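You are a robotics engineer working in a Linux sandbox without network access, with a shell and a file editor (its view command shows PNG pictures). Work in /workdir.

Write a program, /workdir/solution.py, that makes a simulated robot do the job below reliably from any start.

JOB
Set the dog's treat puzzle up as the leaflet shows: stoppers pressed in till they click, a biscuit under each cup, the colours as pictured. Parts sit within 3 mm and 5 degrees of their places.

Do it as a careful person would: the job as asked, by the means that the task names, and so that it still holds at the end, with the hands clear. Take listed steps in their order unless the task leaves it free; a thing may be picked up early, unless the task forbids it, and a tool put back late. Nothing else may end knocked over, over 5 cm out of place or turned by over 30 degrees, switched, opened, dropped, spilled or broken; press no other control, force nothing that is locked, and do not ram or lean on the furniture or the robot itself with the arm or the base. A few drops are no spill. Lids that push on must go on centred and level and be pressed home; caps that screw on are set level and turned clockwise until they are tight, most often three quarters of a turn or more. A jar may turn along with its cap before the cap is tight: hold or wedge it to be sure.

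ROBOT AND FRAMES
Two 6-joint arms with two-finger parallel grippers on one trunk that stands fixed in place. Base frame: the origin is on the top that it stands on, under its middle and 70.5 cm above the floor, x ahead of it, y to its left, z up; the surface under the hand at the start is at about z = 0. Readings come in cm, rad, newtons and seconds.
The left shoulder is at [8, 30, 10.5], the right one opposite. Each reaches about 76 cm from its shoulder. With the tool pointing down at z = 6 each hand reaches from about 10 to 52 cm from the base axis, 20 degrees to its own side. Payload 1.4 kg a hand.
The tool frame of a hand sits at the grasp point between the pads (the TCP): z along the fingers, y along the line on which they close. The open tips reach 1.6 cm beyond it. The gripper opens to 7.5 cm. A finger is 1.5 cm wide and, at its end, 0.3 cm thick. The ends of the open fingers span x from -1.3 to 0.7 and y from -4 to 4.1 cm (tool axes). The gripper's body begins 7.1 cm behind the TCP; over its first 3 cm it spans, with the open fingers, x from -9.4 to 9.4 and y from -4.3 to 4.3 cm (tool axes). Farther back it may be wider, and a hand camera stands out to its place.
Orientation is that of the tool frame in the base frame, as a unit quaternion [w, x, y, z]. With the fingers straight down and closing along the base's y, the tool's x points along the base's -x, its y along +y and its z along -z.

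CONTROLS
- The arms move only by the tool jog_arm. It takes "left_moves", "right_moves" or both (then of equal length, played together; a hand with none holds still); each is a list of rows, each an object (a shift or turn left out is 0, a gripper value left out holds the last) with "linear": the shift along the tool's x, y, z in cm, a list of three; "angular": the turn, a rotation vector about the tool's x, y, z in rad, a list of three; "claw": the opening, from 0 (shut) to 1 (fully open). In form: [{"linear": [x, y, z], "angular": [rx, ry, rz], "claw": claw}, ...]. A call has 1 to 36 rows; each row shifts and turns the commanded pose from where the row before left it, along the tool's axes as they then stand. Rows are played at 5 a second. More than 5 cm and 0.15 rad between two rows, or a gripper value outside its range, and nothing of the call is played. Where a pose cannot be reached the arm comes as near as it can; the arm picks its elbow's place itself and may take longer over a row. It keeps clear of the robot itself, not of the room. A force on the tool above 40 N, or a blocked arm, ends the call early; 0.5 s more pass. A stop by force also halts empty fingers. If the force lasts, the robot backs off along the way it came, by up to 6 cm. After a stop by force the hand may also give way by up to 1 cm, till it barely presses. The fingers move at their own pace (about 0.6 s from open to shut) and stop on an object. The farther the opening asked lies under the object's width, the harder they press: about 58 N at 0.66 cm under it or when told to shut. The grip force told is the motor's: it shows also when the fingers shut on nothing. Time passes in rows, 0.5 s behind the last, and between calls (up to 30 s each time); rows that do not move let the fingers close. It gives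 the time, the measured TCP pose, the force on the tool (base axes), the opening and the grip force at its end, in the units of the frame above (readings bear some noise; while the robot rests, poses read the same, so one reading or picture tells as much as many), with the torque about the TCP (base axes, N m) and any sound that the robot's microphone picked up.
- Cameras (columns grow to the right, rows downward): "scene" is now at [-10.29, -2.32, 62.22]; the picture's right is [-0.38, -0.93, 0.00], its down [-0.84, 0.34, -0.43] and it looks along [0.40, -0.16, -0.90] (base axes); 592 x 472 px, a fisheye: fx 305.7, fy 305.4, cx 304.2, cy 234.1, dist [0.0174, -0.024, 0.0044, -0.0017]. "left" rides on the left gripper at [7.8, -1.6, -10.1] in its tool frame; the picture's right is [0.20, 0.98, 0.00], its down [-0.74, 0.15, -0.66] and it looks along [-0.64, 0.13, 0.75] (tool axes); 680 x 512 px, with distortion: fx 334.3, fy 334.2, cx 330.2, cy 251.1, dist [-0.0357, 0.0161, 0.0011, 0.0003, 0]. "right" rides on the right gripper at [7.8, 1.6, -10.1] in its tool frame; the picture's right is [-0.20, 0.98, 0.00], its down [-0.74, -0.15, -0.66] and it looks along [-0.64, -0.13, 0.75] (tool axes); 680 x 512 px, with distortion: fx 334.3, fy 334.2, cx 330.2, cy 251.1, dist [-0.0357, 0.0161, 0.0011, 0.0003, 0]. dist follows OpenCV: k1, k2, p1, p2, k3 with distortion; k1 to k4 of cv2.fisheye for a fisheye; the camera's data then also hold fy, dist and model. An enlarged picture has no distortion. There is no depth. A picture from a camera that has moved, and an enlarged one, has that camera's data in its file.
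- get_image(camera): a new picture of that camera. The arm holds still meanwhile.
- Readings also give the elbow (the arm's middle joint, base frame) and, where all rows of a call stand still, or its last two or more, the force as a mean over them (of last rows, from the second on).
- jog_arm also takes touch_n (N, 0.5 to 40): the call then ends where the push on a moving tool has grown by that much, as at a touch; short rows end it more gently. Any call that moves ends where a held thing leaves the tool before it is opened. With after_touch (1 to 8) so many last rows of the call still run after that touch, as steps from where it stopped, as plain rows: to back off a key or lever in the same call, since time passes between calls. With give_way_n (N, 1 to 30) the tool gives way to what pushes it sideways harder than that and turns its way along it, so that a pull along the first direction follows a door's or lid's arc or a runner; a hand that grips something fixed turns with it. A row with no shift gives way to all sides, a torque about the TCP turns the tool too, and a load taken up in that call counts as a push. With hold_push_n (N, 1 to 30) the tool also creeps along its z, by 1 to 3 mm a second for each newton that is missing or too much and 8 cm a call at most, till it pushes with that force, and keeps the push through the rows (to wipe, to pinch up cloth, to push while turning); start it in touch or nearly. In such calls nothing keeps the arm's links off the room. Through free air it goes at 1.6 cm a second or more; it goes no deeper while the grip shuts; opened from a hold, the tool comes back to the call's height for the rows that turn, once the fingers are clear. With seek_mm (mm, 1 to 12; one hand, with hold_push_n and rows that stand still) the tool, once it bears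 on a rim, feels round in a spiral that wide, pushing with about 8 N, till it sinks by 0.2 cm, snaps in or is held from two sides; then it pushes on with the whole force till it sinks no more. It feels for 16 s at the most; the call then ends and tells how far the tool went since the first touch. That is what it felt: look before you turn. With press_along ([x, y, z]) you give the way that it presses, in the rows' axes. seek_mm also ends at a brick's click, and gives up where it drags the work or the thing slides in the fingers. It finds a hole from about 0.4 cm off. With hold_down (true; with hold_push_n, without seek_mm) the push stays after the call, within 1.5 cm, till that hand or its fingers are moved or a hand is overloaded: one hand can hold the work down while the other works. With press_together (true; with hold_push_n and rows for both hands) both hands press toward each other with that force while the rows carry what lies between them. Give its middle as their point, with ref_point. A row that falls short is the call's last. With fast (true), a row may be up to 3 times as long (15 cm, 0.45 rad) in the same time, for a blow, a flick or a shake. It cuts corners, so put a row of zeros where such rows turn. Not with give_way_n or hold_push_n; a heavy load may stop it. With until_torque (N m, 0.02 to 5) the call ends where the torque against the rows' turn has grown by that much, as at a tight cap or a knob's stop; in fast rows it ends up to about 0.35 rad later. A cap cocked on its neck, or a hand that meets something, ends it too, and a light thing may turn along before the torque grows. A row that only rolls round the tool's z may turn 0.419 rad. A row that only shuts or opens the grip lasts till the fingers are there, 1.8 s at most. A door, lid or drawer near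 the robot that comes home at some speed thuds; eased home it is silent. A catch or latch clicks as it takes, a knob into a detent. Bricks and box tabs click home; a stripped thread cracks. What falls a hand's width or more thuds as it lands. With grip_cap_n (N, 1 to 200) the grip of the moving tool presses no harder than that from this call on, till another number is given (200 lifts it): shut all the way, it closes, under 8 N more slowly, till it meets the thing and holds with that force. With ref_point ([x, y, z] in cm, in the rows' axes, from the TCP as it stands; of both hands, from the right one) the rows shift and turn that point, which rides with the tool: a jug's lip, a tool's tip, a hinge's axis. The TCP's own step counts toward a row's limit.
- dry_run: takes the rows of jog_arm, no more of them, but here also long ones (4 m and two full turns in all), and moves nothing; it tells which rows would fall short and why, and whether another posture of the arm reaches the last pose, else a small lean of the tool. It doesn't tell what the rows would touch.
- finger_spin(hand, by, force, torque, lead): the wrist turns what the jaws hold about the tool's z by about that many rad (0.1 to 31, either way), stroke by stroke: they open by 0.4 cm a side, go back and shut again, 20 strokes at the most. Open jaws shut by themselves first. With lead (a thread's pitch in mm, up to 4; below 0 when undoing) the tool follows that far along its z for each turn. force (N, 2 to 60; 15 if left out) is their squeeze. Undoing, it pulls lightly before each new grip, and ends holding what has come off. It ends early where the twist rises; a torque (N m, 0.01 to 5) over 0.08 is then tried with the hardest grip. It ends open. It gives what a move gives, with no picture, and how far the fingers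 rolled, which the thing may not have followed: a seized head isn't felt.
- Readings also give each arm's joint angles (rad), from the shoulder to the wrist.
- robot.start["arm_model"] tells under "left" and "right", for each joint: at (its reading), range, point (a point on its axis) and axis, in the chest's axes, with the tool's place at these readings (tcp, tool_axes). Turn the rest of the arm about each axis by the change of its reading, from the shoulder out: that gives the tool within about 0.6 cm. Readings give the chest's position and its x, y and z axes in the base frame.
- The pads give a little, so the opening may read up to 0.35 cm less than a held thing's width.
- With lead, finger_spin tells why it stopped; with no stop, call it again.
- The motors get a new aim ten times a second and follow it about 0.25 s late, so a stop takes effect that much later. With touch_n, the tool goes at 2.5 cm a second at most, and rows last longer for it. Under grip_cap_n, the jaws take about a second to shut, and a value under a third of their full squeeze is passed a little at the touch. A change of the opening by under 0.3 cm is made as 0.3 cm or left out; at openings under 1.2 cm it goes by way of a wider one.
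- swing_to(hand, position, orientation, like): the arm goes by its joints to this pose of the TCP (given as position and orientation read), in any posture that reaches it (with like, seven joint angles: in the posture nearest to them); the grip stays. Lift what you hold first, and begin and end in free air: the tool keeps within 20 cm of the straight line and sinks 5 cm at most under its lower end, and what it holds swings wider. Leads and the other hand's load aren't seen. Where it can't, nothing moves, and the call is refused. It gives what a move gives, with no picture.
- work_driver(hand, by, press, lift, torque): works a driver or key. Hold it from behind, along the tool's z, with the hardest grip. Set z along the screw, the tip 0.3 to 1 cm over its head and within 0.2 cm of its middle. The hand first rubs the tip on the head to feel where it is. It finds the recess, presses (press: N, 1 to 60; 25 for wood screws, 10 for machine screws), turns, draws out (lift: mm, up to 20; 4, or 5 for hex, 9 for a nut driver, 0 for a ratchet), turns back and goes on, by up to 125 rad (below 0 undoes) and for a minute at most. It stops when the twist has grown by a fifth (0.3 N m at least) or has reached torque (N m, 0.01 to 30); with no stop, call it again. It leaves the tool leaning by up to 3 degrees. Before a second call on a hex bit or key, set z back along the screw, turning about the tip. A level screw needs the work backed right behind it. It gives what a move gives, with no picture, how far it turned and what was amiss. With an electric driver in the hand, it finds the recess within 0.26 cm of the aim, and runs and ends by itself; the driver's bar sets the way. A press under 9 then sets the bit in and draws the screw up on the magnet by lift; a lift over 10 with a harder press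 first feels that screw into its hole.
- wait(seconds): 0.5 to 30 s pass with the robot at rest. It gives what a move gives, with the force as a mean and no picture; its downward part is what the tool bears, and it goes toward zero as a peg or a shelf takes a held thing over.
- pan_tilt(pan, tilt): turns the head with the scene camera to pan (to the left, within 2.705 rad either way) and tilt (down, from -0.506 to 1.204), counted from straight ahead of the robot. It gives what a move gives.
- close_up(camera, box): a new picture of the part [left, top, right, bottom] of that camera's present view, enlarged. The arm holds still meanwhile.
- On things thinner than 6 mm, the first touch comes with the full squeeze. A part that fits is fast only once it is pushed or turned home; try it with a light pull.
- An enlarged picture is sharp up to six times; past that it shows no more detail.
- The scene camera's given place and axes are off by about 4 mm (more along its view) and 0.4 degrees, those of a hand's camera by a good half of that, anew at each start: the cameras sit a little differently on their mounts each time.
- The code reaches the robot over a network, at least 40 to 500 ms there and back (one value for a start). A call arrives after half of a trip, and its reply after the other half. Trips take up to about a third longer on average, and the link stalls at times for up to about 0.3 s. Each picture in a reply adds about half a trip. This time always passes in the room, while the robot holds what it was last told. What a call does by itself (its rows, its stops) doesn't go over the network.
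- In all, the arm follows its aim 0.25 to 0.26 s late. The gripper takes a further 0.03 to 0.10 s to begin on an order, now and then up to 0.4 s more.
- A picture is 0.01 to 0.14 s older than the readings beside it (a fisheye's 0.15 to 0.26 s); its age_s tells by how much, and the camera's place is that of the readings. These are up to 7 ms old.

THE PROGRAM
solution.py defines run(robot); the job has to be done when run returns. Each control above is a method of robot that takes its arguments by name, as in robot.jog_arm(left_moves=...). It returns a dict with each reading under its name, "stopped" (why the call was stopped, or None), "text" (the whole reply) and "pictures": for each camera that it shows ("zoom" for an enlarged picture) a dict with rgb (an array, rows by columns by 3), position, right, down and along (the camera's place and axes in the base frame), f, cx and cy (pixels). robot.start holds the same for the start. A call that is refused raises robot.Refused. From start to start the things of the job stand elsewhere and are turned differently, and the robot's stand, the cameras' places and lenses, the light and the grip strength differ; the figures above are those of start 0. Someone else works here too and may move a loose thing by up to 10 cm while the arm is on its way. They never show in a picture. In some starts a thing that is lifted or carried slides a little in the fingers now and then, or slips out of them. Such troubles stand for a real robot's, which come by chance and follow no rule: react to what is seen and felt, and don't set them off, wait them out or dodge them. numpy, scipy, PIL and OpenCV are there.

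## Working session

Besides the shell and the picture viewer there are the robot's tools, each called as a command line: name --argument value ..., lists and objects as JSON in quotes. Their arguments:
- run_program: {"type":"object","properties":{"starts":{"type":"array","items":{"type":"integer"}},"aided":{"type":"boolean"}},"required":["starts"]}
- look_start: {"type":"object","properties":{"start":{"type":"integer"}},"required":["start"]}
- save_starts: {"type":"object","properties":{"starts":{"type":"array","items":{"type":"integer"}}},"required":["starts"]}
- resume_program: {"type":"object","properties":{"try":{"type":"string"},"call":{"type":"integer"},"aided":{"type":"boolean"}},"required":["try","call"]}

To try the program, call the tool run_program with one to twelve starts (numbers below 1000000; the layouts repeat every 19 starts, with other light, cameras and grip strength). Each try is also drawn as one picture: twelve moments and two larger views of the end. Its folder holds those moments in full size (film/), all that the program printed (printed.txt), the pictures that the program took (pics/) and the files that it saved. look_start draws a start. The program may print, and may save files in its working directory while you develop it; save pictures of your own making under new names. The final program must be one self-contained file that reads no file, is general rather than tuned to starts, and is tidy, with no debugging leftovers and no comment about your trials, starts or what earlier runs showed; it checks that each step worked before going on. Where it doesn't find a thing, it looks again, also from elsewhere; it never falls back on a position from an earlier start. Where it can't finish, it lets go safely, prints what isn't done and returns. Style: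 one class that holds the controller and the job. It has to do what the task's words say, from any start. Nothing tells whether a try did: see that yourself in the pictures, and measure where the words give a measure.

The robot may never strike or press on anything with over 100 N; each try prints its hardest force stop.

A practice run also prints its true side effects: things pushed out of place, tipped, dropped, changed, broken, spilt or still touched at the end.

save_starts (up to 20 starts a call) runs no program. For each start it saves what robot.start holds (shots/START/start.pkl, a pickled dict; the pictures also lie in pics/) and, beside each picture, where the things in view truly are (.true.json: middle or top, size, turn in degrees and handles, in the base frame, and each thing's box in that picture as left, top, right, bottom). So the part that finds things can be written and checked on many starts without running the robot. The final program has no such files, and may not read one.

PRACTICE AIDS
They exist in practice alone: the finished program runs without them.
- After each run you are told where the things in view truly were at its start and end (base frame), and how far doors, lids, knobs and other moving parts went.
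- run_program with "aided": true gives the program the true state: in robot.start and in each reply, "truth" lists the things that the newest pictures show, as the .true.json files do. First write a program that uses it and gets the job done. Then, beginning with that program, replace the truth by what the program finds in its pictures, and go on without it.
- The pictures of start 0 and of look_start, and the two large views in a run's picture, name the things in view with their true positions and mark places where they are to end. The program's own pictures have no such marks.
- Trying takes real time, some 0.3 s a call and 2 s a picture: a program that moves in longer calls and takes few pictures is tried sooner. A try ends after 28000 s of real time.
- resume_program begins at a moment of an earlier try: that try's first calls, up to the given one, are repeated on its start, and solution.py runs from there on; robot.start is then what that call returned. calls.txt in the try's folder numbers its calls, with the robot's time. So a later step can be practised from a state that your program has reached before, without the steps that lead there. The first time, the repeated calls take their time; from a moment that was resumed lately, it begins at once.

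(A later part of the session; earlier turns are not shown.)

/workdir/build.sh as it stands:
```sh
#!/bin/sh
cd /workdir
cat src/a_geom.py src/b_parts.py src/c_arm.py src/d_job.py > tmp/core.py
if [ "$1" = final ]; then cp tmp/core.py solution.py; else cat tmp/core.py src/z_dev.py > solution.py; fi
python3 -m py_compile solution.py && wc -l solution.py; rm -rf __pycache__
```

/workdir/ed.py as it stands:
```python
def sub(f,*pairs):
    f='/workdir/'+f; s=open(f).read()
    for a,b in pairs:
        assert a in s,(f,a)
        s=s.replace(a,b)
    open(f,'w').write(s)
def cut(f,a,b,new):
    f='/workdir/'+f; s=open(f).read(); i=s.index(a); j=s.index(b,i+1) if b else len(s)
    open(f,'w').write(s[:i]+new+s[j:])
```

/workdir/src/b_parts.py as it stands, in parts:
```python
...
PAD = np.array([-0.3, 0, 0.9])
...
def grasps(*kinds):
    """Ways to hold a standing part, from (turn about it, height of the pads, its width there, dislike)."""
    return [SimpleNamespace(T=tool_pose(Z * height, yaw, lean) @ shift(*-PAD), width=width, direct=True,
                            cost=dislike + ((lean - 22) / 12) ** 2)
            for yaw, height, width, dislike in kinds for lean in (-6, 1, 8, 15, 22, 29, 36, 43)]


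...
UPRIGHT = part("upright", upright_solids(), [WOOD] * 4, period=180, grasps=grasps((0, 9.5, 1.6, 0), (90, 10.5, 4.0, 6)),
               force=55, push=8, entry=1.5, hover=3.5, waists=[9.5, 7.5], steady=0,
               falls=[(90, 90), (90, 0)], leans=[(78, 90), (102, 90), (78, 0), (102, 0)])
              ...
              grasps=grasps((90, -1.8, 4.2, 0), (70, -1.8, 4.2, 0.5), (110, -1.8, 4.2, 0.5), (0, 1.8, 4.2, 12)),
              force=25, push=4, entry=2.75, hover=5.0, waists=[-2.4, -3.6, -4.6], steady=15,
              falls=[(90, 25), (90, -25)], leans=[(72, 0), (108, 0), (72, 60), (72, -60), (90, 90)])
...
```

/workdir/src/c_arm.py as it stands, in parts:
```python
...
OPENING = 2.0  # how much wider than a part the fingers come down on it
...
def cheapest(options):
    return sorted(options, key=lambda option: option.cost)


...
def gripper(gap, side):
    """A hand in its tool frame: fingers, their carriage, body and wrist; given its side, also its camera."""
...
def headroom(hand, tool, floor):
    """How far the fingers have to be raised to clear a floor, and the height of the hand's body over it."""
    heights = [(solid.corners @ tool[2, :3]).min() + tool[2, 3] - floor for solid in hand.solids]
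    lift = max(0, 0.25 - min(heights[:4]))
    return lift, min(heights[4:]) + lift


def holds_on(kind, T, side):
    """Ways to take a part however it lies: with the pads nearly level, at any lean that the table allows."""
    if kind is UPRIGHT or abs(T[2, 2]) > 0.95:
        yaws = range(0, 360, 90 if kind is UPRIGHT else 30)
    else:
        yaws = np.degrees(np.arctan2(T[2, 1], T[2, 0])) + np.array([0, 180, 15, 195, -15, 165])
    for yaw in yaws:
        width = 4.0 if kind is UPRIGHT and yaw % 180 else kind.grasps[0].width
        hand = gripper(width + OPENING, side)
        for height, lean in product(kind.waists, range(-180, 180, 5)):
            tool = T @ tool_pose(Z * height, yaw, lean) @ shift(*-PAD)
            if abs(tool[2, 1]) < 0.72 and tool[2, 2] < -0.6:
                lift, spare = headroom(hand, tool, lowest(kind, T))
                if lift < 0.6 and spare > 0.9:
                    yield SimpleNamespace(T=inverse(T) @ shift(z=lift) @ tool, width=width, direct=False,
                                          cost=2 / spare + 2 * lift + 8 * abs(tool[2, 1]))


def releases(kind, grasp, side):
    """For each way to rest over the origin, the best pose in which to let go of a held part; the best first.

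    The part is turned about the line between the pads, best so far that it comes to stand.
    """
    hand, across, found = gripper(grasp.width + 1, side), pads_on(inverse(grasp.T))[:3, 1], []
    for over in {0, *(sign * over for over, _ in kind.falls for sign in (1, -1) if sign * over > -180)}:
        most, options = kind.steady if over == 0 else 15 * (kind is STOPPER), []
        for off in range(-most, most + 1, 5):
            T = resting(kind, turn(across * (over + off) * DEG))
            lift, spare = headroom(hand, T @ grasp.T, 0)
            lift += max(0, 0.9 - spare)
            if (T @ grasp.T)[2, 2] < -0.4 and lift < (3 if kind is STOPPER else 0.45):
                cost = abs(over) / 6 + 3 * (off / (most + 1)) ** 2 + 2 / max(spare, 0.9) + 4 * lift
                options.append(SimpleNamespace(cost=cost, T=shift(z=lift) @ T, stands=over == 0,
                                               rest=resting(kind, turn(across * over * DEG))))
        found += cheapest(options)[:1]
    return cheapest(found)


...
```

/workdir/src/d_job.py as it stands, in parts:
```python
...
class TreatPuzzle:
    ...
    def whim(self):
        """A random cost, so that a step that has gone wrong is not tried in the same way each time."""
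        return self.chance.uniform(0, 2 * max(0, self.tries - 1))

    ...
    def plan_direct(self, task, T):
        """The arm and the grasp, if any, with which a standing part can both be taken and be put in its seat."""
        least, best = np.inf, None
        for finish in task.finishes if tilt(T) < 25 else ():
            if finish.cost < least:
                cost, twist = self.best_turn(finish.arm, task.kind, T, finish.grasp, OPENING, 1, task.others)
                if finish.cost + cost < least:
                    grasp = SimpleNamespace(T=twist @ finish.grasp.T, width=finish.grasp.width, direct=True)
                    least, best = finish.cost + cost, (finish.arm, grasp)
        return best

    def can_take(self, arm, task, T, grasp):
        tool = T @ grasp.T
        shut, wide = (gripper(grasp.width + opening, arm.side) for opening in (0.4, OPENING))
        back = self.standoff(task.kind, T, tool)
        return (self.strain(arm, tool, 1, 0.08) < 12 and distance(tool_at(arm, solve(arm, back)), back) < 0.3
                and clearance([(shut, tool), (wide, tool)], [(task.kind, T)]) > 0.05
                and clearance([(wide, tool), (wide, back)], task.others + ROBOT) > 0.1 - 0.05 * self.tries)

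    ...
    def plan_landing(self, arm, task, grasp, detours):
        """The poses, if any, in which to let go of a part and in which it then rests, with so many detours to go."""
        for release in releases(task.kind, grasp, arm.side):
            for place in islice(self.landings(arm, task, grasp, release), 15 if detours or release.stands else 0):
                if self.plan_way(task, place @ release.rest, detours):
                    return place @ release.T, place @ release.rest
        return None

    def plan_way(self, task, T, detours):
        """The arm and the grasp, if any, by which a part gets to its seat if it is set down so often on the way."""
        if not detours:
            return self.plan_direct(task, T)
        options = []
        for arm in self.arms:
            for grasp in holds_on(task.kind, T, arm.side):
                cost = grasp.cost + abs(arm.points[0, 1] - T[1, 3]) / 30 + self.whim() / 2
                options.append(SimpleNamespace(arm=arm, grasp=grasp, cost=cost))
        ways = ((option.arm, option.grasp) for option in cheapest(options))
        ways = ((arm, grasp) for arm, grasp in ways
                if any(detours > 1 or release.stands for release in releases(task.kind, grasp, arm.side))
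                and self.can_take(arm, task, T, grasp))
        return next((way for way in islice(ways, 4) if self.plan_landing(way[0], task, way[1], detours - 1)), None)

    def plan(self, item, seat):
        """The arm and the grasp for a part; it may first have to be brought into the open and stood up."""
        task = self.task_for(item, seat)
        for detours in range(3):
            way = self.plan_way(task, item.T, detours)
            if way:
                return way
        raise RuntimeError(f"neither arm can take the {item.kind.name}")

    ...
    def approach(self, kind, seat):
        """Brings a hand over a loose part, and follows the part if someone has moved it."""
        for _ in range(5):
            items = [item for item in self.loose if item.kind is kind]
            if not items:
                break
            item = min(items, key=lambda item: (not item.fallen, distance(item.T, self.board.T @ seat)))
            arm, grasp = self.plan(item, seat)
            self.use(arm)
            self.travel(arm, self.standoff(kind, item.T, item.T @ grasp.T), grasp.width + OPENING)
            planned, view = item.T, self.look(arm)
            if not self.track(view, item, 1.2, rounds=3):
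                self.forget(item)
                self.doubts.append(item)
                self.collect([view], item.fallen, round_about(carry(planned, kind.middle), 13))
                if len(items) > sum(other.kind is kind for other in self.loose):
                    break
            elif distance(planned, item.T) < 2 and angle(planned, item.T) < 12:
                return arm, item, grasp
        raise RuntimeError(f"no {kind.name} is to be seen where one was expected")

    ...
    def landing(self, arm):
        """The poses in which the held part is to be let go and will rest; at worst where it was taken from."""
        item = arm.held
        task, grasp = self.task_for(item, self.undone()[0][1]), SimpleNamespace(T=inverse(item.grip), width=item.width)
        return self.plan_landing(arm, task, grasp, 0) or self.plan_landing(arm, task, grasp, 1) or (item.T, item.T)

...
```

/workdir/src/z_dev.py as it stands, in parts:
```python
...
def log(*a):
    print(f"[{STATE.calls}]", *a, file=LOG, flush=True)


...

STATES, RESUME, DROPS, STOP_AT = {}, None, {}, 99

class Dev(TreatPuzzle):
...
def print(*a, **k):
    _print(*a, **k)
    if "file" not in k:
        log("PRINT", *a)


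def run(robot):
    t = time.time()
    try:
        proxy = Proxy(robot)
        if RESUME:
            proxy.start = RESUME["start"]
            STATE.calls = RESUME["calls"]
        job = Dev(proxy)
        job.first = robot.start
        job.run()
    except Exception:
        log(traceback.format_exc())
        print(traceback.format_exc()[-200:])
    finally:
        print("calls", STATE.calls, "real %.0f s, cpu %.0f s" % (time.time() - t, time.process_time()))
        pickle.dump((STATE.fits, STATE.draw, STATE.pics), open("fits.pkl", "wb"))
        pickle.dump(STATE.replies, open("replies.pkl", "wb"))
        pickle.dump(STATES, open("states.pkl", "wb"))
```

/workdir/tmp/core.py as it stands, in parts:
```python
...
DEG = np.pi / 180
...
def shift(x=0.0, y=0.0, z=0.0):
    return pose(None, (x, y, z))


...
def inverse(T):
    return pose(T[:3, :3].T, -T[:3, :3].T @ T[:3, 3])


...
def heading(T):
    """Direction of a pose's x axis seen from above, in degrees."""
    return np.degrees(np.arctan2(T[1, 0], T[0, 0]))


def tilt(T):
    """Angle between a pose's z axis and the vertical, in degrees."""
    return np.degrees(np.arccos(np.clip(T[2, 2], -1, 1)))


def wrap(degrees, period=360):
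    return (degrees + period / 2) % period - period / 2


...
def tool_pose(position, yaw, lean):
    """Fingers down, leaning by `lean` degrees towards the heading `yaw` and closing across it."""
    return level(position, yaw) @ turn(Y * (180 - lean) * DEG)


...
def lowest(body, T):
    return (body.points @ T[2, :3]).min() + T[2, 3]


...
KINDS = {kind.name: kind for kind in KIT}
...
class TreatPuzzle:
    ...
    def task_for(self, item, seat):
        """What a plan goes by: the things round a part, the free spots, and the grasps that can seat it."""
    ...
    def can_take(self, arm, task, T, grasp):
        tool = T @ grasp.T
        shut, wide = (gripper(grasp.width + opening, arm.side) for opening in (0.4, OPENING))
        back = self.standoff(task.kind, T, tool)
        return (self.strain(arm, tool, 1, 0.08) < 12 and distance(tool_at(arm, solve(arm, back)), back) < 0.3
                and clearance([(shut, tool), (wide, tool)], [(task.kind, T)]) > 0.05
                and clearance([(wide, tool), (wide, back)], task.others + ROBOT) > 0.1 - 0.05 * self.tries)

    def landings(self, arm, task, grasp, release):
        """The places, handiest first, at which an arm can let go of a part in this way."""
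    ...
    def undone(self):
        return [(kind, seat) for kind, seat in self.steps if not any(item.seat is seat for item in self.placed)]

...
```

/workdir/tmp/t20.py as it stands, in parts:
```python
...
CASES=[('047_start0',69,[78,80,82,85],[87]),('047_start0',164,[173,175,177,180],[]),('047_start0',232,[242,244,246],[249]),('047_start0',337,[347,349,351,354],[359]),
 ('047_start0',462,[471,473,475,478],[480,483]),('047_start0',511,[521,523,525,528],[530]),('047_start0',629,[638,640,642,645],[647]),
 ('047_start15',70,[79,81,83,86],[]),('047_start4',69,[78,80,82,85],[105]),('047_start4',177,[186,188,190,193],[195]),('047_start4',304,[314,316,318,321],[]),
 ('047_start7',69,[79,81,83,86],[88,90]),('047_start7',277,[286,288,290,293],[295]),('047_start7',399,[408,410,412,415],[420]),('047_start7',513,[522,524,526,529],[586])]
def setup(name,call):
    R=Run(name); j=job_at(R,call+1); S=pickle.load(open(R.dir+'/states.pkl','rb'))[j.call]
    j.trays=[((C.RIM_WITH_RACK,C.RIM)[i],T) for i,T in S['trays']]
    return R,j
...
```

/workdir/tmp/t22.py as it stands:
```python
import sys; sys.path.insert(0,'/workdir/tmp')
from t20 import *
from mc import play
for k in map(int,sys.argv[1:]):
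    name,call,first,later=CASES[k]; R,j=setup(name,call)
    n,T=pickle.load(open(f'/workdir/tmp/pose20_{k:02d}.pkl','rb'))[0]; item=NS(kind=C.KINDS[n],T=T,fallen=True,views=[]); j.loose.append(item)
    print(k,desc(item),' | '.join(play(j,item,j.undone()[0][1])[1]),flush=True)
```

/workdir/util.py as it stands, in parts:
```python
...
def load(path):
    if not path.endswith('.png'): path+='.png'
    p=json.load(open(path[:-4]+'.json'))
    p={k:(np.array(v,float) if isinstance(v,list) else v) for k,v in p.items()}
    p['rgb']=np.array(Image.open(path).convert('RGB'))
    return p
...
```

```bash
cd /workdir; cat > tmp/e5.py <<'EOF'
import sys; sys.path.insert(0,'/workdir')
from ed import *
cut('src/c_arm.py','def holds_on(','def releases(','''def holds_on(kind, T, side):
    """Ways to take a part however it lies: with the pads nearly level, at any lean that the table allows."""
    yaws = np.degrees(np.arctan2(T[2, 1], T[2, 0])) + np.array([0, 180, 15, 195, -15, 165])
    if abs(T[2, 2]) > 0.95:
        yaws = range(0, 360, 90 if kind is UPRIGHT else 20)
    elif kind is UPRIGHT:
        yaws = [yaw - wrap(yaw, 90) * (abs(wrap(yaw, 90)) < 20) for yaw in yaws[:2]]
    for yaw, opening in product(yaws, (OPENING, 1.2)):
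        width = np.abs([np.sin(yaw * DEG), np.cos(yaw * DEG)]) @ (4, 1.6) if kind is UPRIGHT else kind.grasps[0].width
        hand = gripper(width + opening, side)
        for height, lean in product(kind.waists, range(-180, 180, 5)):
            tool = T @ tool_pose(Z * height, yaw, lean) @ shift(*-PAD)
            if abs(tool[2, 1]) < 0.4 and tool[2, 2] < -0.6:
                lift, spare = headroom(hand, tool, lowest(kind, T))
                if lift < 0.6 and spare > 0.9:
                    cost = 2 / spare + 2 * lift + 8 * abs(tool[2, 1]) + 5 * (OPENING - opening)
                    yield SimpleNamespace(T=inverse(T) @ shift(z=lift) @ tool, width=width, opening=opening,
                                          direct=False, cost=cost + abs(height - kind.waists[0]) / 2)


''')
sub('src/b_parts.py',('waists=[9.5, 7.5]','waists=[9.0, 7.5, 10.8, 5.0]'),('waists=[-2.4, -3.6, -4.6]','waists=[-3.0, -2.0, -4.6]'))
sub('src/d_job.py',
 ('''                    grasp = SimpleNamespace(T=twist @ finish.grasp.T, width=finish.grasp.width, direct=True)
                    least, best = finish.cost + cost, (finish.arm, grasp)''','''                    grasp = SimpleNamespace(T=twist @ finish.grasp.T, width=finish.grasp.width, opening=OPENING,
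                                            direct=True)
                    least, best = finish.cost + cost, (finish.arm, grasp)'''),
 ('for opening in (0.4, OPENING))','for opening in (0.4, grasp.opening))'),
 ('grasp.T), grasp.width + OPENING)','grasp.T), grasp.width + grasp.opening)'))
sub('src/b_parts.py',(', width=width, direct=True,\n',', width=width,\n'))
EOF
python3 tmp/e5.py; ./build.sh; (python3 tmp/t22.py 14 7 6 4 10 1 > tmp/o1.txt 2>&1 & python3 tmp/t22.py 3 5 13 8 11 12 > tmp/o2.txt 2>&1; wait); cat tmp/o1.txt tmp/o2.txt
(timeout 450 python3 tmp/mc.py "[0,1,2,3,4]" 0 60 > tmp/o1.txt 2>&1 & timeout 450 python3 tmp/mc.py "[5,6,7,8,9,10,11,12]" 100 150 > tmp/o2.txt 2>&1; wait); cat tmp/o1.txt tmp/o2.txt
```

```text
1963 solution.py
14 biscuit [36.5  3.7  1. ] tilt 1 DIRECT
7 upright [ 32.8 -31.    2. ] tilt 90 R l35>55 t0 z0.0 (14,-53) 2s | DIRECT
6 yellow cup [34.3  7.5  3.8] tilt 31 L l31>0 t0 z0.0 (29,16) 2s | DIRECT
4 biscuit [29.7  9.7  2. ] tilt 68 L l11>31 t30 z0.0 (14,7) 2s | DIRECT
10 stopper [42.4  0.8  1.2] tilt 179 none 160s | none 162s
1 bottle [ 26.6 -24.8   3.2] tilt 73 R l3>55 t15 z0.0 (14,-17) 1s | DIRECT
3 stopper [29.7  2.5  3.6] tilt 1 DIRECT
5 biscuit [29.5 10.1  1.8] tilt 90 L l10>35 t45 z0.0 (14,13) 2s | DIRECT
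13 stopper [34.8  4.8  1.8] tilt 151 L l31>55 t65 z2.7 (38,40) 4s | DIRECT
8 upright [ 35.8 -22.6   2.2] tilt 85 R l28>60 t0 z0.0 (17,-53) 1s | DIRECT
11 upright [ 32.8 -33.2   2.3] tilt 90 R l35>55 t0 z0.0 (14,-50) 1s | DIRECT
12 bottle [ 28.3 -33.2   3. ] tilt 84 R l19>50 t15 z0.0 (14,-47) 1s | DIRECT
Still running in the background as job /tmp/bash_jobs.1000/03a7fc9ccac1 (pid 11659).
```

```bash
cd /workdir; cat tmp/o1.txt tmp/o2.txt; cat > tmp/t24.py <<'EOF'
import sys; sys.path.insert(0,'/workdir/tmp')
from t20 import *
k=10; name,call,first,later=CASES[k]; R,j=setup(name,call); j.tries=3
n,T=pickle.load(open(f'/workdir/tmp/pose20_{k:02d}.pkl','rb'))[0]; item=NS(kind=C.KINDS[n],T=T,fallen=True,views=[]); j.loose.append(item); kind=item.kind
task=j.task_for(item,j.undone()[0][1])
t=time.time(); G=[(a,g) for a in j.arms for g in C.holds_on(kind,T,a.side)]; print(len(G),time.time()-t)
t=time.time(); [C.releases(kind,g,a.side) for a,g in G[:50]]; print('rel',(time.time()-t)/50)
t=time.time(); ok=[(a,g) for a,g in G if j.can_take(a,task,T,g)]; print('take',(time.time()-t)/len(G),len(ok))
for a,g in ok: print(a.name,g.opening,round(C.wrap(C.heading(T@g.T)+180)),round(180-C.tilt(T@g.T)),[(round(r.cost,1),r.stands) for r in C.releases(kind,g,a.side)])
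EOF
python3 tmp/t24.py
```

```text
1 L14 k4 bottle (28,-40,2.5) t90 dir-7: R l30>30 t90 z0.0 (26,-41) 14s | R l29>50 t15 z0.0 (14,-47) 2s | DIRECT
5 L12 k4 bottle (28,-43,2.5) t90 dir-46: R l30>30 t90 z0.0 (26,-44) 17s | R l25>50 t15 z0.0 (14,-50) 2s | DIRECT
6 L12 k1 upright (36,-4,3.2) t90 dir19: L l25>25 t90 z0.0 (14,-8) 2s | R l25>65 t0 z0.0 (14,-5) 1s | DIRECT
7 L12 k4 bottle (29,-13,4.5) t90 dir16: R l40>40 t90 z0.0 (14,-5) 4s | L l29>50 t15 z0.0 (14,-11) 2s | DIRECT
9 L18 k1 upright (38,-16,4.4) t90 dir10: R l0>0 t90 z0.0 (14,-8) 2s | L l35>55 t0 z0.0 (14,7) 1s | DIRECT
13 L15 k4 bottle (40,-22,4.5) t90 dir42: R l42>40 t90 z0.0 (26,-41) 15s | R l33>50 t10 z0.0 (14,-50) 2s | DIRECT
24 L14 k2 upright (30,-36,2.4) t90 dir116: R l5>5 t90 z0.0 (14,-50) 2s | R l35>55 t0 z0.0 (14,-53) 1s | DIRECT
30 L14 k2 upright (35,-19,4.4) t90 dir94: R l15>15 t90 z0.0 (14,-2) 3s | R l30>60 t0 z0.0 (14,-8) 1s | DIRECT
31 L1 k2 upright (30,-15,3.2) t90 dir102: R l5>5 t90 z0.0 (14,-8) 2s | R l25>65 t0 z0.0 (14,-53) 1s | DIRECT
36 L4 k1 upright (34,-6,3.2) t90 dir58: L l5>5 t90 z0.0 (14,10) 3s | L l35>55 t0 z0.0 (14,4) 2s | DIRECT
39 L18 k2 upright (37,-17,3.2) t90 dir83: R l25>25 t90 z0.0 (14,-5) 2s | R l25>65 t0 z0.0 (14,-5) 1s | DIRECT
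41 L12 k4 bottle (27,-39,2.5) t90 dir21: R l30>30 t90 z0.0 (26,-41) 17s | R l33>50 t10 z0.0 (14,-50) 1s | DIRECT
45 L14 k2 upright (31,-43,1.2) t90 dir88: none 4s | none 3s
46 L4 k0 upright (36,-3,3.2) t90 dir24: R l5>5 t90 z0.0 (14,-5) 2s | L l35>55 t0 z0.0 (14,4) 1s | DIRECT
48 L12 k2 upright (39,-16,3.2) t90 dir139: R l0>0 t90 z0.0 (14,-5) 4s | R l30>60 t0 z0.0 (14,-5) 1s | DIRECT
50 L14 k3 bottle (29,-37,2.5) t90 dir-39: R l30>30 t90 z0.0 (26,-35) 20s | R l29>50 t15 z0.0 (14,-47) 1s | DIRECT
51 L6 k1 upright (35,-11,3.2) t90 dir-3: R l5>5 t90 z0.0 (14,1) 2s | L l35>55 t0 z0.0 (14,1) 1s | DIRECT
52 L18 k3 bottle (28,-19,4.5) t90 dir52: R l30>30 t90 z0.0 (26,-32) 8s | R l29>50 t15 z0.0 (14,-50) 2s | DIRECT
ok 59 of 60 detours [ 0 42 17]
103 L1 k6 stopper (29,-4,3.4) t180 dir-28: R l30>45 t105 z0.0 (14,-5) 7s | R l10>40 t60 z0.0 (14,-5) 2s | DIRECT
104 L6 k10 blue cu (29,-12,4.5) t103 dir-73: none 6s | none 6s
114 L1 k8 biscuit (29,4,3.8) t90 dir-39: L l35>35 t90 z0.0 (14,4) 4s | L l15>40 t35 z0.0 (14,4) 2s | DIRECT
116 L4 k6 stopper (26,4,3.4) t180 dir64: L l15>60 t105 z2.7 (17,4) 216s | L l10>40 t40 z0.0 (14,7) 2s | DIRECT
129 L6 k11 yellow  (31,-4,4.5) t103 dir19: none 5s | none 5s
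135 L5 k12 red cup (35,7,2.1) t103 dir-62: none 5s | none 5s
1154 0.23009657859802246
rel 0.0025846672058105467
take 0.003634038376436283 4
left 2.0 4 14 [(np.float64(30.4), False)]
left 1.2 4 14 [(np.float64(30.4), False)]
right 2.0 4 14 [(np.float64(30.4), False)]
right 1.2 4 14 [(np.float64(30.4), False)]
```

```bash
cd /workdir; cat > tmp/e6.py <<'EOF'
import sys; sys.path.insert(0,'/workdir')
from ed import *
sub('src/d_job.py',
 ('''                if self.plan_way(task, place @ release.rest, detours):''','''                if detours > 1 or self.plan_way(task, place @ release.rest, detours):'''),
 ('''        """The poses, if any, in which to let go of a part and in which it then rests, with so many detours to go."""
''','''        """The poses, if any, in which to let go of a part and in which it then rests, with so many detours to go.

        With more than one to go, it is enough that the part gets into the open.
        """
'''),
 ('''        for detours in range(3):
            way =''','''        for detours in range(4):
            way ='''),
 ('''        return self.plan_landing(arm, task, grasp, 0) or self.plan_landing(arm, task, grasp, 1) or (item.T, item.T)''',
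  '''        landings = (self.plan_landing(arm, task, grasp, detours) for detours in range(3))
        return next(filter(None, landings), (item.T, item.T))'''),
 ('15 if detours or release.stands else 0','8 if detours else 15 * release.stands'))
sub('src/z_dev.py',('''        job = Dev(proxy)
''','''        if RANDOM_DROPS and not RESUME:
            rng = np.random.default_rng(int(robot.start["pictures"]["scene"]["rgb"].sum()) + RANDOM_DROPS)
            for group in ([0, 1, 2, 3, 4], [5, 6], [7, 8, 9], [10, 11, 12]):
                DROPS[int(rng.choice(group))] = [(float(rng.uniform(0.05, 0.85)), 0, float(rng.uniform(-5, 15)))]
            log("DROPS", DROPS)
        job = Dev(proxy)
'''),('STATES, RESUME, DROPS, STOP_AT = {}, None, {}, 99','STATES, RESUME, DROPS, STOP_AT, RANDOM_DROPS = {}, None, {}, 99, 0'))
EOF
python3 tmp/e6.py; ./build.sh; timeout 500 python3 tmp/t22.py 10; echo 'RANDOM_DROPS=1' >> solution.py
```

```text
1972 solution.py
```

```bash
cd /workdir; cat > tmp/t25.py <<'EOF'
import sys; sys.path.insert(0,'/workdir/tmp')
from t20 import *
k=10; name,call,first,later=CASES[k]; R,j=setup(name,call); j.tries=3
n,T=pickle.load(open(f'/workdir/tmp/pose20_{k:02d}.pkl','rb'))[0]; item=NS(kind=C.KINDS[n],T=T,fallen=True,views=[]); j.loose.append(item); kind=item.kind
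task=j.task_for(item,j.undone()[0][1])
t=time.time(); arm,g=j.plan_way(task,T,3); print(arm.name,time.time()-t,flush=True)
rel=C.releases(kind,g,arm.side)[0]; pl=next(j.landings(arm,task,g,rel)); T2=pl@rel.rest; print(T2)
for d in 1,2:
    t=time.time(); w=j.plan_way(task,T2,d); print(d,w and w[0].name,time.time()-t,flush=True)
G=[(a,g) for a in j.arms for g in C.holds_on(kind,T2,a.side)]
ok=C.cheapest([NS(a=a,g=g,cost=g.cost) for a,g in G if j.can_take(a,task,T2,g)]); print(len(ok))
for o in ok[:12]+ok[-5:]: print(o.a.name,o.g.opening,'%.1f'%o.cost,round(C.wrap(C.heading(T2@o.g.T)+180)),round(180-C.tilt(T2@o.g.T)),[(round(float(r.cost),1),r.stands) for r in C.releases(kind,o.g,o.a.side)])
EOF
timeout 500 python3 tmp/t25.py
```

```text
right 1.4348082542419434
[[ 0.99  0.13  0.   14.  ]
 [ 0.13 -0.99  0.   -5.  ]
 [ 0.   -0.   -1.    1.96]
 [ 0.    0.    0.    1.  ]]
1 None 2.8442254066467285
2 right 45.449464559555054
296
left 2.0 0.5 -133 0 [(30.3, False)]
right 2.0 0.5 47 0 [(30.3, False)]
left 2.0 0.5 -113 0 [(30.3, False)]
left 2.0 0.5 27 0 [(30.3, False)]
right 2.0 0.5 67 0 [(30.3, False)]
right 2.0 0.5 27 0 [(30.3, False)]
left 2.0 0.5 -93 0 [(30.3, False)]
left 2.0 0.5 7 0 [(30.3, False)]
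right 2.0 0.5 87 0 [(30.3, False)]
left 2.0 0.5 -73 0 [(30.3, False)]
right 2.0 0.6 47 5 [(30.3, False)]
left 2.0 0.6 -133 5 [(30.3, False)]
right 1.2 5.9 87 40 [(17.8, False), (30.8, False)]
left 1.2 7.0 -113 45 [(17.0, False), (31.1, False)]
left 1.2 7.0 -93 45 [(17.0, False), (31.1, False)]
right 1.2 7.0 107 45 [(17.0, False), (31.1, False)]
right 1.2 7.0 47 45 [(17.0, False), (31.1, False)]
```

```bash
cd /workdir; cat > tmp/e7.py <<'EOF'
import sys; sys.path.insert(0,'/workdir')
from ed import *
cut('src/d_job.py','        options = []\n        for arm in self.arms:\n            for grasp in holds_on','    def plan(self','''        options = []
        for arm in self.arms:
            for grasp in holds_on(task.kind, T, arm.side):
                for release in releases(task.kind, grasp, arm.side)[:1]:
                    if detours > 1 or release.stands:
                        cost = grasp.cost + release.cost + abs(arm.points[0, 1] - T[1, 3]) / 30 + self.whim() / 2
                        options.append(SimpleNamespace(arm=arm, grasp=grasp, cost=cost))
        ways = ((way.arm, way.grasp) for way in cheapest(options) if self.can_take(way.arm, task, T, way.grasp))
        return next((way for way in islice(ways, 4) if self.plan_landing(way[0], task, way[1], detours - 1)), None)

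''')
EOF
python3 tmp/e7.py; ./build.sh; (timeout 560 python3 tmp/t22.py 14 7 6 4 1 10 > tmp/o1.txt 2>&1 & timeout 560 python3 tmp/t22.py 3 5 13 8 11 12 > tmp/o2.txt 2>&1; wait); cat tmp/o1.txt tmp/o2.txt
```

```text
1971 solution.py
14 biscuit [36.5  3.7  1. ] tilt 1 DIRECT
7 upright [ 32.8 -31.    2. ] tilt 90 R l40>50 t0 z0.0 (14,-47) 2s | DIRECT
6 yellow cup [34.3  7.5  3.8] tilt 31 L l31>0 t0 z0.0 (29,16) 3s | DIRECT
4 biscuit [29.7  9.7  2. ] tilt 68 L l34>22 t15 z0.0 (14,10) 3s | DIRECT
1 bottle [ 26.6 -24.8   3.2] tilt 73 R l23>45 t5 z0.0 (14,-50) 2s | DIRECT
10 stopper [42.4  0.8  1.2] tilt 179 L l14>15 t180 z0.0 (14,4) 135s | L l45>40 t95 z0.0 (14,16) 11s | L l30>35 t25 z0.0 (14,7) 3s | DIRECT
3 stopper [29.7  2.5  3.6] tilt 1 DIRECT
5 biscuit [29.5 10.1  1.8] tilt 90 L l35>30 t25 z0.0 (14,10) 3s | DIRECT
13 stopper [34.8  4.8  1.8] tilt 151 L l46>40 t65 z0.0 (29,40) 5s | DIRECT
8 upright [ 35.8 -22.6   2.2] tilt 85 R l33>55 t0 z0.0 (17,1) 1s | DIRECT
11 upright [ 32.8 -33.2   2.3] tilt 90 R l35>55 t0 z0.0 (14,-50) 2s | DIRECT
12 bottle [ 28.3 -33.2   3. ] tilt 84 R l39>40 t5 z0.0 (14,-50) 2s | DIRECT
```

```bash
cd /workdir; ./build.sh; echo 'RANDOM_DROPS=1' >> solution.py; cp -r src tmp/src_048
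```

```text
1971 solution.py
```

run_program --starts '[0,4,7,15,3,10]'

```text
start 0: the program ran to its end; ended at 1809 s after 565 calls; force stops 0; side effects: none; picture: runs/048_start0/film.png
truly, at the start (base frame, cm): puzzle board middle [29.7, -8.5, 1.2], turned -82.0 degrees; puzzle upright middle [36.0, -34.5, 7.6], turned -91.0 degrees; puzzle upright middle [35.9, -42.0, 7.6], turned -91.0 degrees; puzzle upright middle [35.8, -49.5, 7.6], turned -91.0 degrees; treat bottle middle [26.0, -35.7, 4.7], turned -91.0 degrees; treat bottle middle [25.9, -48.1, 4.7], turned -91.0 degrees; dog biscuit middle [23.2, 35.0, 1.3], turned -84.0 degrees; hiding cup middle [35.5, 27.2, 3.3], turned -84.0 degrees; dog biscuit middle [23.8, 28.8, 1.3], turned -84.0 degrees; hiding cup middle [36.3, 18.9, 3.3], turned -84.0 degrees; dog biscuit middle [24.4, 22.7, 1.3], turned -84.0 degrees; hiding cup middle [34.7, 35.5, 3.3], turned -84.0 degrees; bottle stopper middle [23.5, 14.9, 1.4], turned -84.0 degrees; bottle stopper middle [30.9, 13.2, 1.4], turned -84.0 degrees; treat tray middle [29.8, 24.1, 0.6], turned -84.0 degrees; treat puzzle leaflet middle [53.7, 18.8, 13.3], turned -90.0 degrees
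truly, at the end (base frame, cm): puzzle board middle [29.7, -8.5, 1.2], turned -82.0 degrees; puzzle upright middle [33.4, 0.4, 8.0], turned -83.0 degrees; puzzle upright middle [34.6, -7.8, 8.0], turned -82.0 degrees; puzzle upright middle [35.7, -16.0, 8.0], turned -82.0 degrees; treat bottle middle [34.0, -3.6, 10.8], turned 98.0 degrees; treat bottle middle [35.1, -12.0, 10.8], turned 98.0 degrees; hiding cup middle [23.5, -1.0, 4.7], turned -136.0 degrees; hiding cup middle [24.7, -9.2, 4.7], turned -104.0 degrees; hiding cup middle [25.8, -17.5, 4.7], turned -166.0 degrees; bottle stopper middle [35.1, -12.0, 15.3], turned -133.0 degrees; bottle stopper middle [34.0, -3.6, 15.3], turned 142.0 degrees; coffee mill crank middle [29.0, -78.7, 19.8], turned to 0.0 degrees (shut 0.0, open 360.0); coffee mill drawer middle [26.8, -72.0, 3.2], slid to 0.0 (shut 0.0, open 7.5); coffee mill middle [29.0, -72.0, 8.3], turned -90.0 degrees; mug middle [24.4, -88.1, 4.6], turned 150.0 degrees
truly, parts that move: coffee mill crank turns from 0 (shut) to 360 (open) degrees: 0 at the start, 0 to 0 on the way, 0 at the end; coffee mill drawer slides from 0 (shut) to 75 (open) mm: 0 at the start, 0 to 0 on the way, 0 at the end
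Setback: the bottle has slipped out of the fingers
Setback: the stopper has slipped out of the fingers
Setback: the stopper is not seen in the fingers
Setback: the biscuit has slipped out of the fingers
Setback: the yellow cup has slipped out of the fingers
The puzzle is set up.
calls 565 real 3814 s, cpu 1136 s

start 4: the program ran to its end; ended at 1181 s after 321 calls; force stops 0; side effects: none; picture: runs/048_start4/film.png
truly, at the start (base frame, cm): puzzle board middle [30.2, -5.7, 1.2], turned -92.0 degrees; puzzle upright middle [36.5, -28.7, 7.6], turned -93.0 degrees; puzzle upright middle [36.1, -36.2, 7.6], turned -93.0 degrees; puzzle upright middle [35.7, -43.7, 7.6], turned -93.0 degrees; treat bottle middle [26.4, -29.4, 4.7], turned -93.0 degrees; dog biscuit middle [25.8, 40.7, 1.3], turned -93.0 degrees; hiding cup middle [36.8, 31.2, 3.3], turned -93.0 degrees; dog biscuit middle [25.5, 34.5, 1.3], turned -93.0 degrees; hiding cup middle [36.5, 22.9, 3.3], turned -93.0 degrees; dog biscuit middle [25.2, 28.3, 1.3], turned -93.0 degrees; hiding cup middle [37.2, 39.5, 3.3], turned -93.0 degrees; bottle stopper middle [23.2, 20.8, 1.4], turned -93.0 degrees; bottle stopper middle [30.2, 17.9, 1.4], turned -93.0 degrees; treat tray middle [30.7, 28.9, 0.6], turned -93.0 degrees; upright tray middle [30.9, -35.9, 1.0], turned -93.0 degrees; treat puzzle leaflet middle [54.0, 23.0, 13.3], turned -90.0 degrees
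truly, at the end (base frame, cm): puzzle board middle [30.2, -5.7, 1.2], turned -92.0 degrees; puzzle upright middle [35.5, 2.5, 8.0], turned -92.0 degrees; puzzle upright middle [35.2, -5.8, 8.0], turned -92.0 degrees; puzzle upright middle [34.9, -14.1, 8.0], turned -92.0 degrees; treat bottle middle [35.4, -1.6, 10.8], turned 88.0 degrees; treat bottle middle [35.0, -9.8, 10.8], turned 88.0 degrees; dog biscuit middle [25.8, 40.7, 1.3], turned -93.0 degrees; hiding cup middle [36.8, 31.2, 3.3], turned -93.0 degrees; dog biscuit middle [25.5, 34.5, 1.3], turned -93.0 degrees; hiding cup middle [36.5, 22.9, 3.3], turned -93.0 degrees; dog biscuit middle [24.9, 9.4, 0.9], turned -127.0 degrees; hiding cup middle [37.2, 39.5, 3.3], turned -93.0 degrees; bottle stopper middle [35.0, -9.8, 15.3], turned -179.0 degrees; bottle stopper middle [35.4, -1.6, 15.3], turned -115.0 degrees; treat tray middle [30.7, 28.9, 0.6], turned -93.0 degrees; treat puzzle leaflet middle [54.0, 23.0, 13.3], turned -90.0 degrees
truly, parts that move: coffee mill crank turns from 0 (shut) to 360 (open) degrees: 0 at the start, 0 to 0 on the way, 0 at the end; coffee mill drawer slides from 0 (shut) to 75 (open) mm: 0 at the start, 0 to 0 on the way, 0 at the end
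Setback: the bottle has slipped out of the fingers
Setback: the stopper has slipped out of the fingers
Setback: the biscuit has slipped out of the fingers
tial.transform._rotation.Rotation.from_matrix
ValueError: Non-positive determinant (left-handed or null coordinate frame) in rotation matrix 0: [[0.11 0.03 0.39]
 [0.03 0.01 0.1 ]
 [0.39 0.1  1.36]].

calls 321 real 3222 s, cpu 1016 s

start 7: the program ran to its end; ended at 1702 s after 446 calls; force stops 0; side effects: tp biscuit1 broken; picture: runs/048_start7/film.png
truly, at the start (base frame, cm): puzzle board middle [30.3, -13.0, 1.2], turned -94.0 degrees; puzzle upright middle [36.7, -37.8, 7.6], turned -91.0 degrees; puzzle upright middle [36.6, -45.3, 7.6], turned -91.0 degrees; puzzle upright middle [36.4, -52.8, 7.6], turned -91.0 degrees; treat bottle middle [26.7, -38.9, 4.7], turned -91.0 degrees; treat bottle middle [26.4, -51.3, 4.7], turned -91.0 degrees; dog biscuit middle [25.5, 31.3, 1.3], turned -90.0 degrees; hiding cup middle [37.0, 22.3, 3.3], turned -90.0 degrees; dog biscuit middle [25.5, 25.1, 1.3], turned -90.0 degrees; hiding cup middle [36.9, 14.0, 3.3], turned -90.0 degrees; dog biscuit middle [25.4, 18.9, 1.3], turned -90.0 degrees; hiding cup middle [37.0, 30.6, 3.3], turned -90.0 degrees; bottle stopper middle [23.7, 11.3, 1.4], turned -90.0 degrees; bottle stopper middle [30.9, 8.8, 1.4], turned -90.0 degrees; upright tray middle [31.4, -45.2, 1.0], turned -91.0 degrees; treat tray middle [31.0, 19.8, 0.6], turned -90.0 degrees
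truly, at the end (base frame, cm): puzzle board middle [30.3, -13.0, 1.2], turned -94.0 degrees; puzzle upright middle [35.8, -5.1, 8.0], turned -94.0 degrees; puzzle upright middle [35.3, -13.3, 8.0], turned -94.0 degrees; puzzle upright middle [34.7, -21.6, 8.0], turned -93.0 degrees; treat bottle middle [35.6, -9.2, 10.8], turned 87.0 degrees; treat bottle middle [35.1, -17.3, 10.8], turned -94.0 degrees; dog biscuit middle [25.5, 31.3, 1.3], turned -90.0 degrees; hiding cup middle [37.0, 22.3, 3.3], turned -90.0 degrees; dog biscuit middle [730.0, 995.0, -6069.6], turned -90.0 degrees; hiding cup middle [36.9, 14.0, 3.3], turned -90.0 degrees; dog biscuit middle [24.8, -21.0, 2.4], turned -137.0 degrees; hiding cup middle [37.0, 30.6, 3.3], turned -90.0 degrees; bottle stopper middle [35.1, -17.3, 15.3], turned -80.0 degrees; bottle stopper middle [35.5, -9.2, 15.3], turned -103.0 degrees; treat tray middle [31.0, 19.8, 0.6], turned -90.0 degrees; upright tray middle [31.3, -45.2, 1.0], turned -91.0 degrees
truly, parts that move: coffee mill crank turns from 0 (shut) to 360 (open) degrees: 0 at the start, 0 to 0 on the way, 0 at the end; coffee mill drawer slides from 0 (shut) to 75 (open) mm: 0 at the start, 0 to 0 on the way, 0 at the end
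Setback: the bottle has slipped out of the fingers
Setback: no bottle is to be seen where one was expected
Setback: the stopper has moved
Setback: the stopper has slipped out of the fingers
Setback: the fingers missed the biscuit
Setback: no biscuit is to be seen where one was expected
Setback: no biscuit is to be seen where one was expected
Setback: no biscuit is to be seen where one was expected
tation.from_matrix
ValueError: Non-positive determinant (left-handed or null coordinate frame) in rotation matrix 0: [[ 168.92 -161.09 -742.68]
 [-161.09 1202.12 1179.75]
 [-742.68 1179.75 3477.37]].

calls 446 real 3637 s, cpu 1103 s

start 15: the program ran to its end; ended at 1962 s after 505 calls; force stops 0; side effects: tp biscuit2 broken; picture: runs/048_start15/film.png
truly, at the start (base frame, cm): puzzle board middle [31.5, -10.5, 1.2], turned -91.0 degrees; puzzle upright middle [35.4, -33.5, 7.6], turned -87.0 degrees; puzzle upright middle [35.7, -41.0, 7.6], turned -87.0 degrees; puzzle upright middle [36.1, -48.5, 7.6], turned -87.0 degrees; treat bottle middle [25.4, -35.3, 4.7], turned -87.0 degrees; dog biscuit middle [25.8, 36.1, 1.3], turned -92.0 degrees; hiding cup middle [37.0, 26.7, 3.3], turned -92.0 degrees; dog biscuit middle [25.6, 29.9, 1.3], turned -92.0 degrees; hiding cup middle [36.8, 18.4, 3.3], turned -92.0 degrees; dog biscuit middle [25.4, 23.7, 1.3], turned -92.0 degrees; hiding cup middle [37.3, 35.0, 3.3], turned -92.0 degrees; bottle stopper middle [23.5, 16.1, 1.4], turned -92.0 degrees; bottle stopper middle [30.6, 13.4, 1.4], turned -92.0 degrees; treat tray middle [31.0, 24.4, 0.6], turned -92.0 degrees; upright tray middle [30.5, -41.2, 1.0], turned -87.0 degrees; treat puzzle leaflet middle [54.0, 18.0, 13.3], turned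 -90.0 degrees
truly, at the end (base frame, cm): puzzle board middle [31.5, -10.5, 1.2], turned -91.0 degrees; puzzle upright middle [36.7, -2.3, 8.0], turned -91.0 degrees; puzzle upright middle [36.5, -10.6, 8.0], turned -91.0 degrees; puzzle upright middle [36.4, -18.9, 8.0], turned -91.0 degrees; treat bottle middle [36.6, -6.4, 10.8], turned 89.0 degrees; treat bottle middle [36.5, -14.7, 10.8], turned -91.0 degrees; dog biscuit middle [25.8, 36.1, 1.3], turned -92.0 degrees; hiding cup middle [37.0, 26.7, 3.3], turned -92.0 degrees; dog biscuit middle [25.6, 29.9, 1.3], turned -92.0 degrees; hiding cup middle [36.8, 18.4, 3.3], turned -92.0 degrees; dog biscuit middle [830.1, 999.8, -6071.4], turned -153.0 degrees; hiding cup middle [37.3, 35.0, 3.3], turned -92.0 degrees; bottle stopper middle [36.5, -14.7, 15.3], turned -19.0 degrees; bottle stopper middle [36.6, -6.4, 15.3], turned -173.0 degrees; upright tray middle [30.5, -41.2, 1.0], turned -87.0 degrees
truly, parts that move: coffee mill crank turns from 0 (shut) to 360 (open) degrees: 0 at the start, 0 to 0 on the way, 0 at the end; coffee mill drawer slides from 0 (shut) to 75 (open) mm: 0 at the start, 0 to 0 on the way, 0 at the end
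Setback: the bottle has slipped out of the fingers
Setback: the fingers missed the bottle
Setback: the stopper has slipped out of the fingers
Setback: the biscuit has slipped out of the fingers
Setback: the fingers missed the biscuit
Setback: no biscuit is to be seen where one was expected
Setback: no biscuit is to be seen where one was expected
Setback: the fingers missed the biscuit

ValueError: Non-positive determinant (left-handed or null coordinate frame) in rotation matrix 0: [[ 1.74e+21 -6.49e+21  4.97e+21]
 [-6.46e+21  2.41e+22 -1.85e+22]
 [ 4.95e+21 -1.85e+22  1.41e+22]].

calls 505 real 3891 s, cpu 1283 s

start 3: the program ran to its end; ended at 1662 s after 550 calls; force stops 0; side effects: none; picture: runs/048_start3/film.png
truly, at the start (base frame, cm): puzzle board middle [30.3, -8.6, 1.2], turned -89.0 degrees; puzzle upright middle [36.9, -32.7, 7.6], turned -90.0 degrees; puzzle upright middle [36.9, -40.2, 7.6], turned -90.0 degrees; puzzle upright middle [36.9, -47.7, 7.6], turned -90.0 degrees; treat bottle middle [26.9, -34.0, 4.7], turned -90.0 degrees; treat bottle middle [26.9, -46.4, 4.7], turned -90.0 degrees; dog biscuit middle [24.7, 35.0, 1.3], turned -93.0 degrees; hiding cup middle [35.7, 25.5, 3.3], turned -93.0 degrees; dog biscuit middle [24.4, 28.8, 1.3], turned -93.0 degrees; hiding cup middle [35.3, 17.2, 3.3], turned -93.0 degrees; dog biscuit middle [24.1, 22.6, 1.3], turned -93.0 degrees; hiding cup middle [36.1, 33.8, 3.3], turned -93.0 degrees; bottle stopper middle [22.0, 15.1, 1.4], turned -93.0 degrees; bottle stopper middle [29.1, 12.3, 1.4], turned -93.0 degrees; upright tray middle [31.7, -40.2, 1.0], turned -90.0 degrees; treat tray middle [29.6, 23.3, 0.6], turned -93.0 degrees
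truly, at the end (base frame, cm): puzzle board middle [30.3, -8.6, 1.2], turned -89.0 degrees; puzzle upright middle [35.2, -0.2, 8.0], turned -90.0 degrees; puzzle upright middle [35.3, -8.6, 8.0], turned -89.0 degrees; puzzle upright middle [35.4, -16.8, 8.0], turned -89.0 degrees; treat bottle middle [35.2, -4.3, 10.8], turned 91.0 degrees; treat bottle middle [35.4, -12.6, 10.8], turned -89.0 degrees; hiding cup middle [25.2, -0.3, 4.7], turned -178.0 degrees; hiding cup middle [25.2, -8.7, 4.7], turned -146.0 degrees; hiding cup middle [25.5, -17.0, 4.7], turned -157.0 degrees; bottle stopper middle [35.4, -12.6, 15.3], turned -20.0 degrees; bottle stopper middle [35.2, -4.3, 15.3], turned -108.0 degrees; coffee mill crank middle [29.0, -78.7, 19.8], turned to 0.0 degrees (shut 0.0, open 360.0); coffee mill drawer middle [26.8, -72.0, 3.2], slid to 0.0 (shut 0.0, open 7.5); coffee mill middle [29.0, -72.0, 8.3], turned -90.0 degrees; mug middle [24.4, -88.1, 4.6], turned 150.0 degrees
truly, parts that move: coffee mill crank turns from 0 (shut) to 360 (open) degrees: 0 at the start, 0 to 0 on the way, 0 at the end; coffee mill drawer slides from 0 (shut) to 75 (open) mm: 0 at the start, 0 to 0 on the way, 0 at the end
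Setback: the bottle has slipped out of the fingers
Setback: the stopper has slipped out of the fingers
Setback: the biscuit has slipped out of the fingers
Setback: the blue cup has slipped out of the fingers
Setback: the red cup has slipped out of the fingers
The puzzle is set up.
calls 550 real 3518 s, cpu 1038 s

start 10: the program ran to its end; ended at 898 s after 211 calls; force stops 0; side effects: none; picture: runs/048_start10/film.png
truly, at the start (base frame, cm): puzzle board middle [30.5, -9.6, 1.2], turned -91.0 degrees; puzzle upright middle [36.9, -32.7, 7.6], turned -90.0 degrees; puzzle upright middle [36.9, -40.2, 7.6], turned -90.0 degrees; puzzle upright middle [36.9, -47.7, 7.6], turned -90.0 degrees; treat bottle middle [26.9, -34.0, 4.7], turned -90.0 degrees; treat bottle middle [26.9, -46.4, 4.7], turned -90.0 degrees; dog biscuit middle [26.2, 33.7, 1.3], turned -90.0 degrees; hiding cup middle [37.7, 24.7, 3.3], turned -90.0 degrees; dog biscuit middle [26.2, 27.5, 1.3], turned -90.0 degrees; hiding cup middle [37.7, 16.4, 3.3], turned -90.0 degrees; dog biscuit middle [26.2, 21.3, 1.3], turned -90.0 degrees; hiding cup middle [37.7, 33.0, 3.3], turned -90.0 degrees; bottle stopper middle [24.5, 13.7, 1.4], turned -90.0 degrees; bottle stopper middle [31.7, 11.2, 1.4], turned -90.0 degrees; treat tray middle [31.7, 22.2, 0.6], turned -90.0 degrees; upright tray middle [31.7, -40.2, 1.0], turned -90.0 degrees
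truly, at the end (base frame, cm): puzzle board middle [30.5, -9.6, 1.2], turned -91.0 degrees; puzzle upright middle [14.2, 3.7, 7.1], turned 27.0 degrees; puzzle upright middle [37.0, -40.2, 7.6], turned -90.0 degrees; puzzle upright middle [36.9, -47.7, 7.6], turned -90.0 degrees; treat bottle middle [25.6, -33.4, 4.7], turned -90.0 degrees; treat bottle middle [26.9, -46.1, 4.7], turned -86.0 degrees; dog biscuit middle [26.2, 33.7, 1.3], turned -90.0 degrees; hiding cup middle [37.7, 24.7, 3.3], turned -90.0 degrees; dog biscuit middle [26.2, 27.5, 1.3], turned -90.0 degrees; hiding cup middle [37.7, 16.4, 3.3], turned -90.0 degrees; dog biscuit middle [26.2, 21.3, 1.3], turned -90.0 degrees; hiding cup middle [37.7, 33.0, 3.3], turned -90.0 degrees; bottle stopper middle [24.5, 13.7, 1.4], turned -90.0 degrees; bottle stopper middle [31.7, 11.2, 1.4], turned -90.0 degrees; coffee mill crank middle [29.0, -78.7, 19.8], turned to 0.0 degrees (shut 0.0, open 360.0); coffee mill drawer middle [26.8, -72.0, 3.2], slid to 0.0 (shut 0.0, open 7.5)
truly, parts that move: coffee mill crank turns from 0 (shut) to 360 (open) degrees: 0 at the start, 0 to 0 on the way, 0 at the end; coffee mill drawer slides from 0 (shut) to 75 (open) mm: 0 at the start, 0 to 0 on the way, 0 at the end
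Setback: the upright has slipped out of the fingers
Setback: neither arm can take the upright
Setback: neither arm can take the upright
Setback: neither arm can take the upright
Setback: neither arm can take the upright
Setback: neither arm can take the upright
Setback: neither arm can take the upright
Given up: too many setbacks. Not in place: upright, upright, upright, bottle, bottle, stopper, stopper, biscuit, biscuit, biscuit, blue cup, yellow cup, red cup.
calls 211 real 2848 s, cpu 1023 s
```

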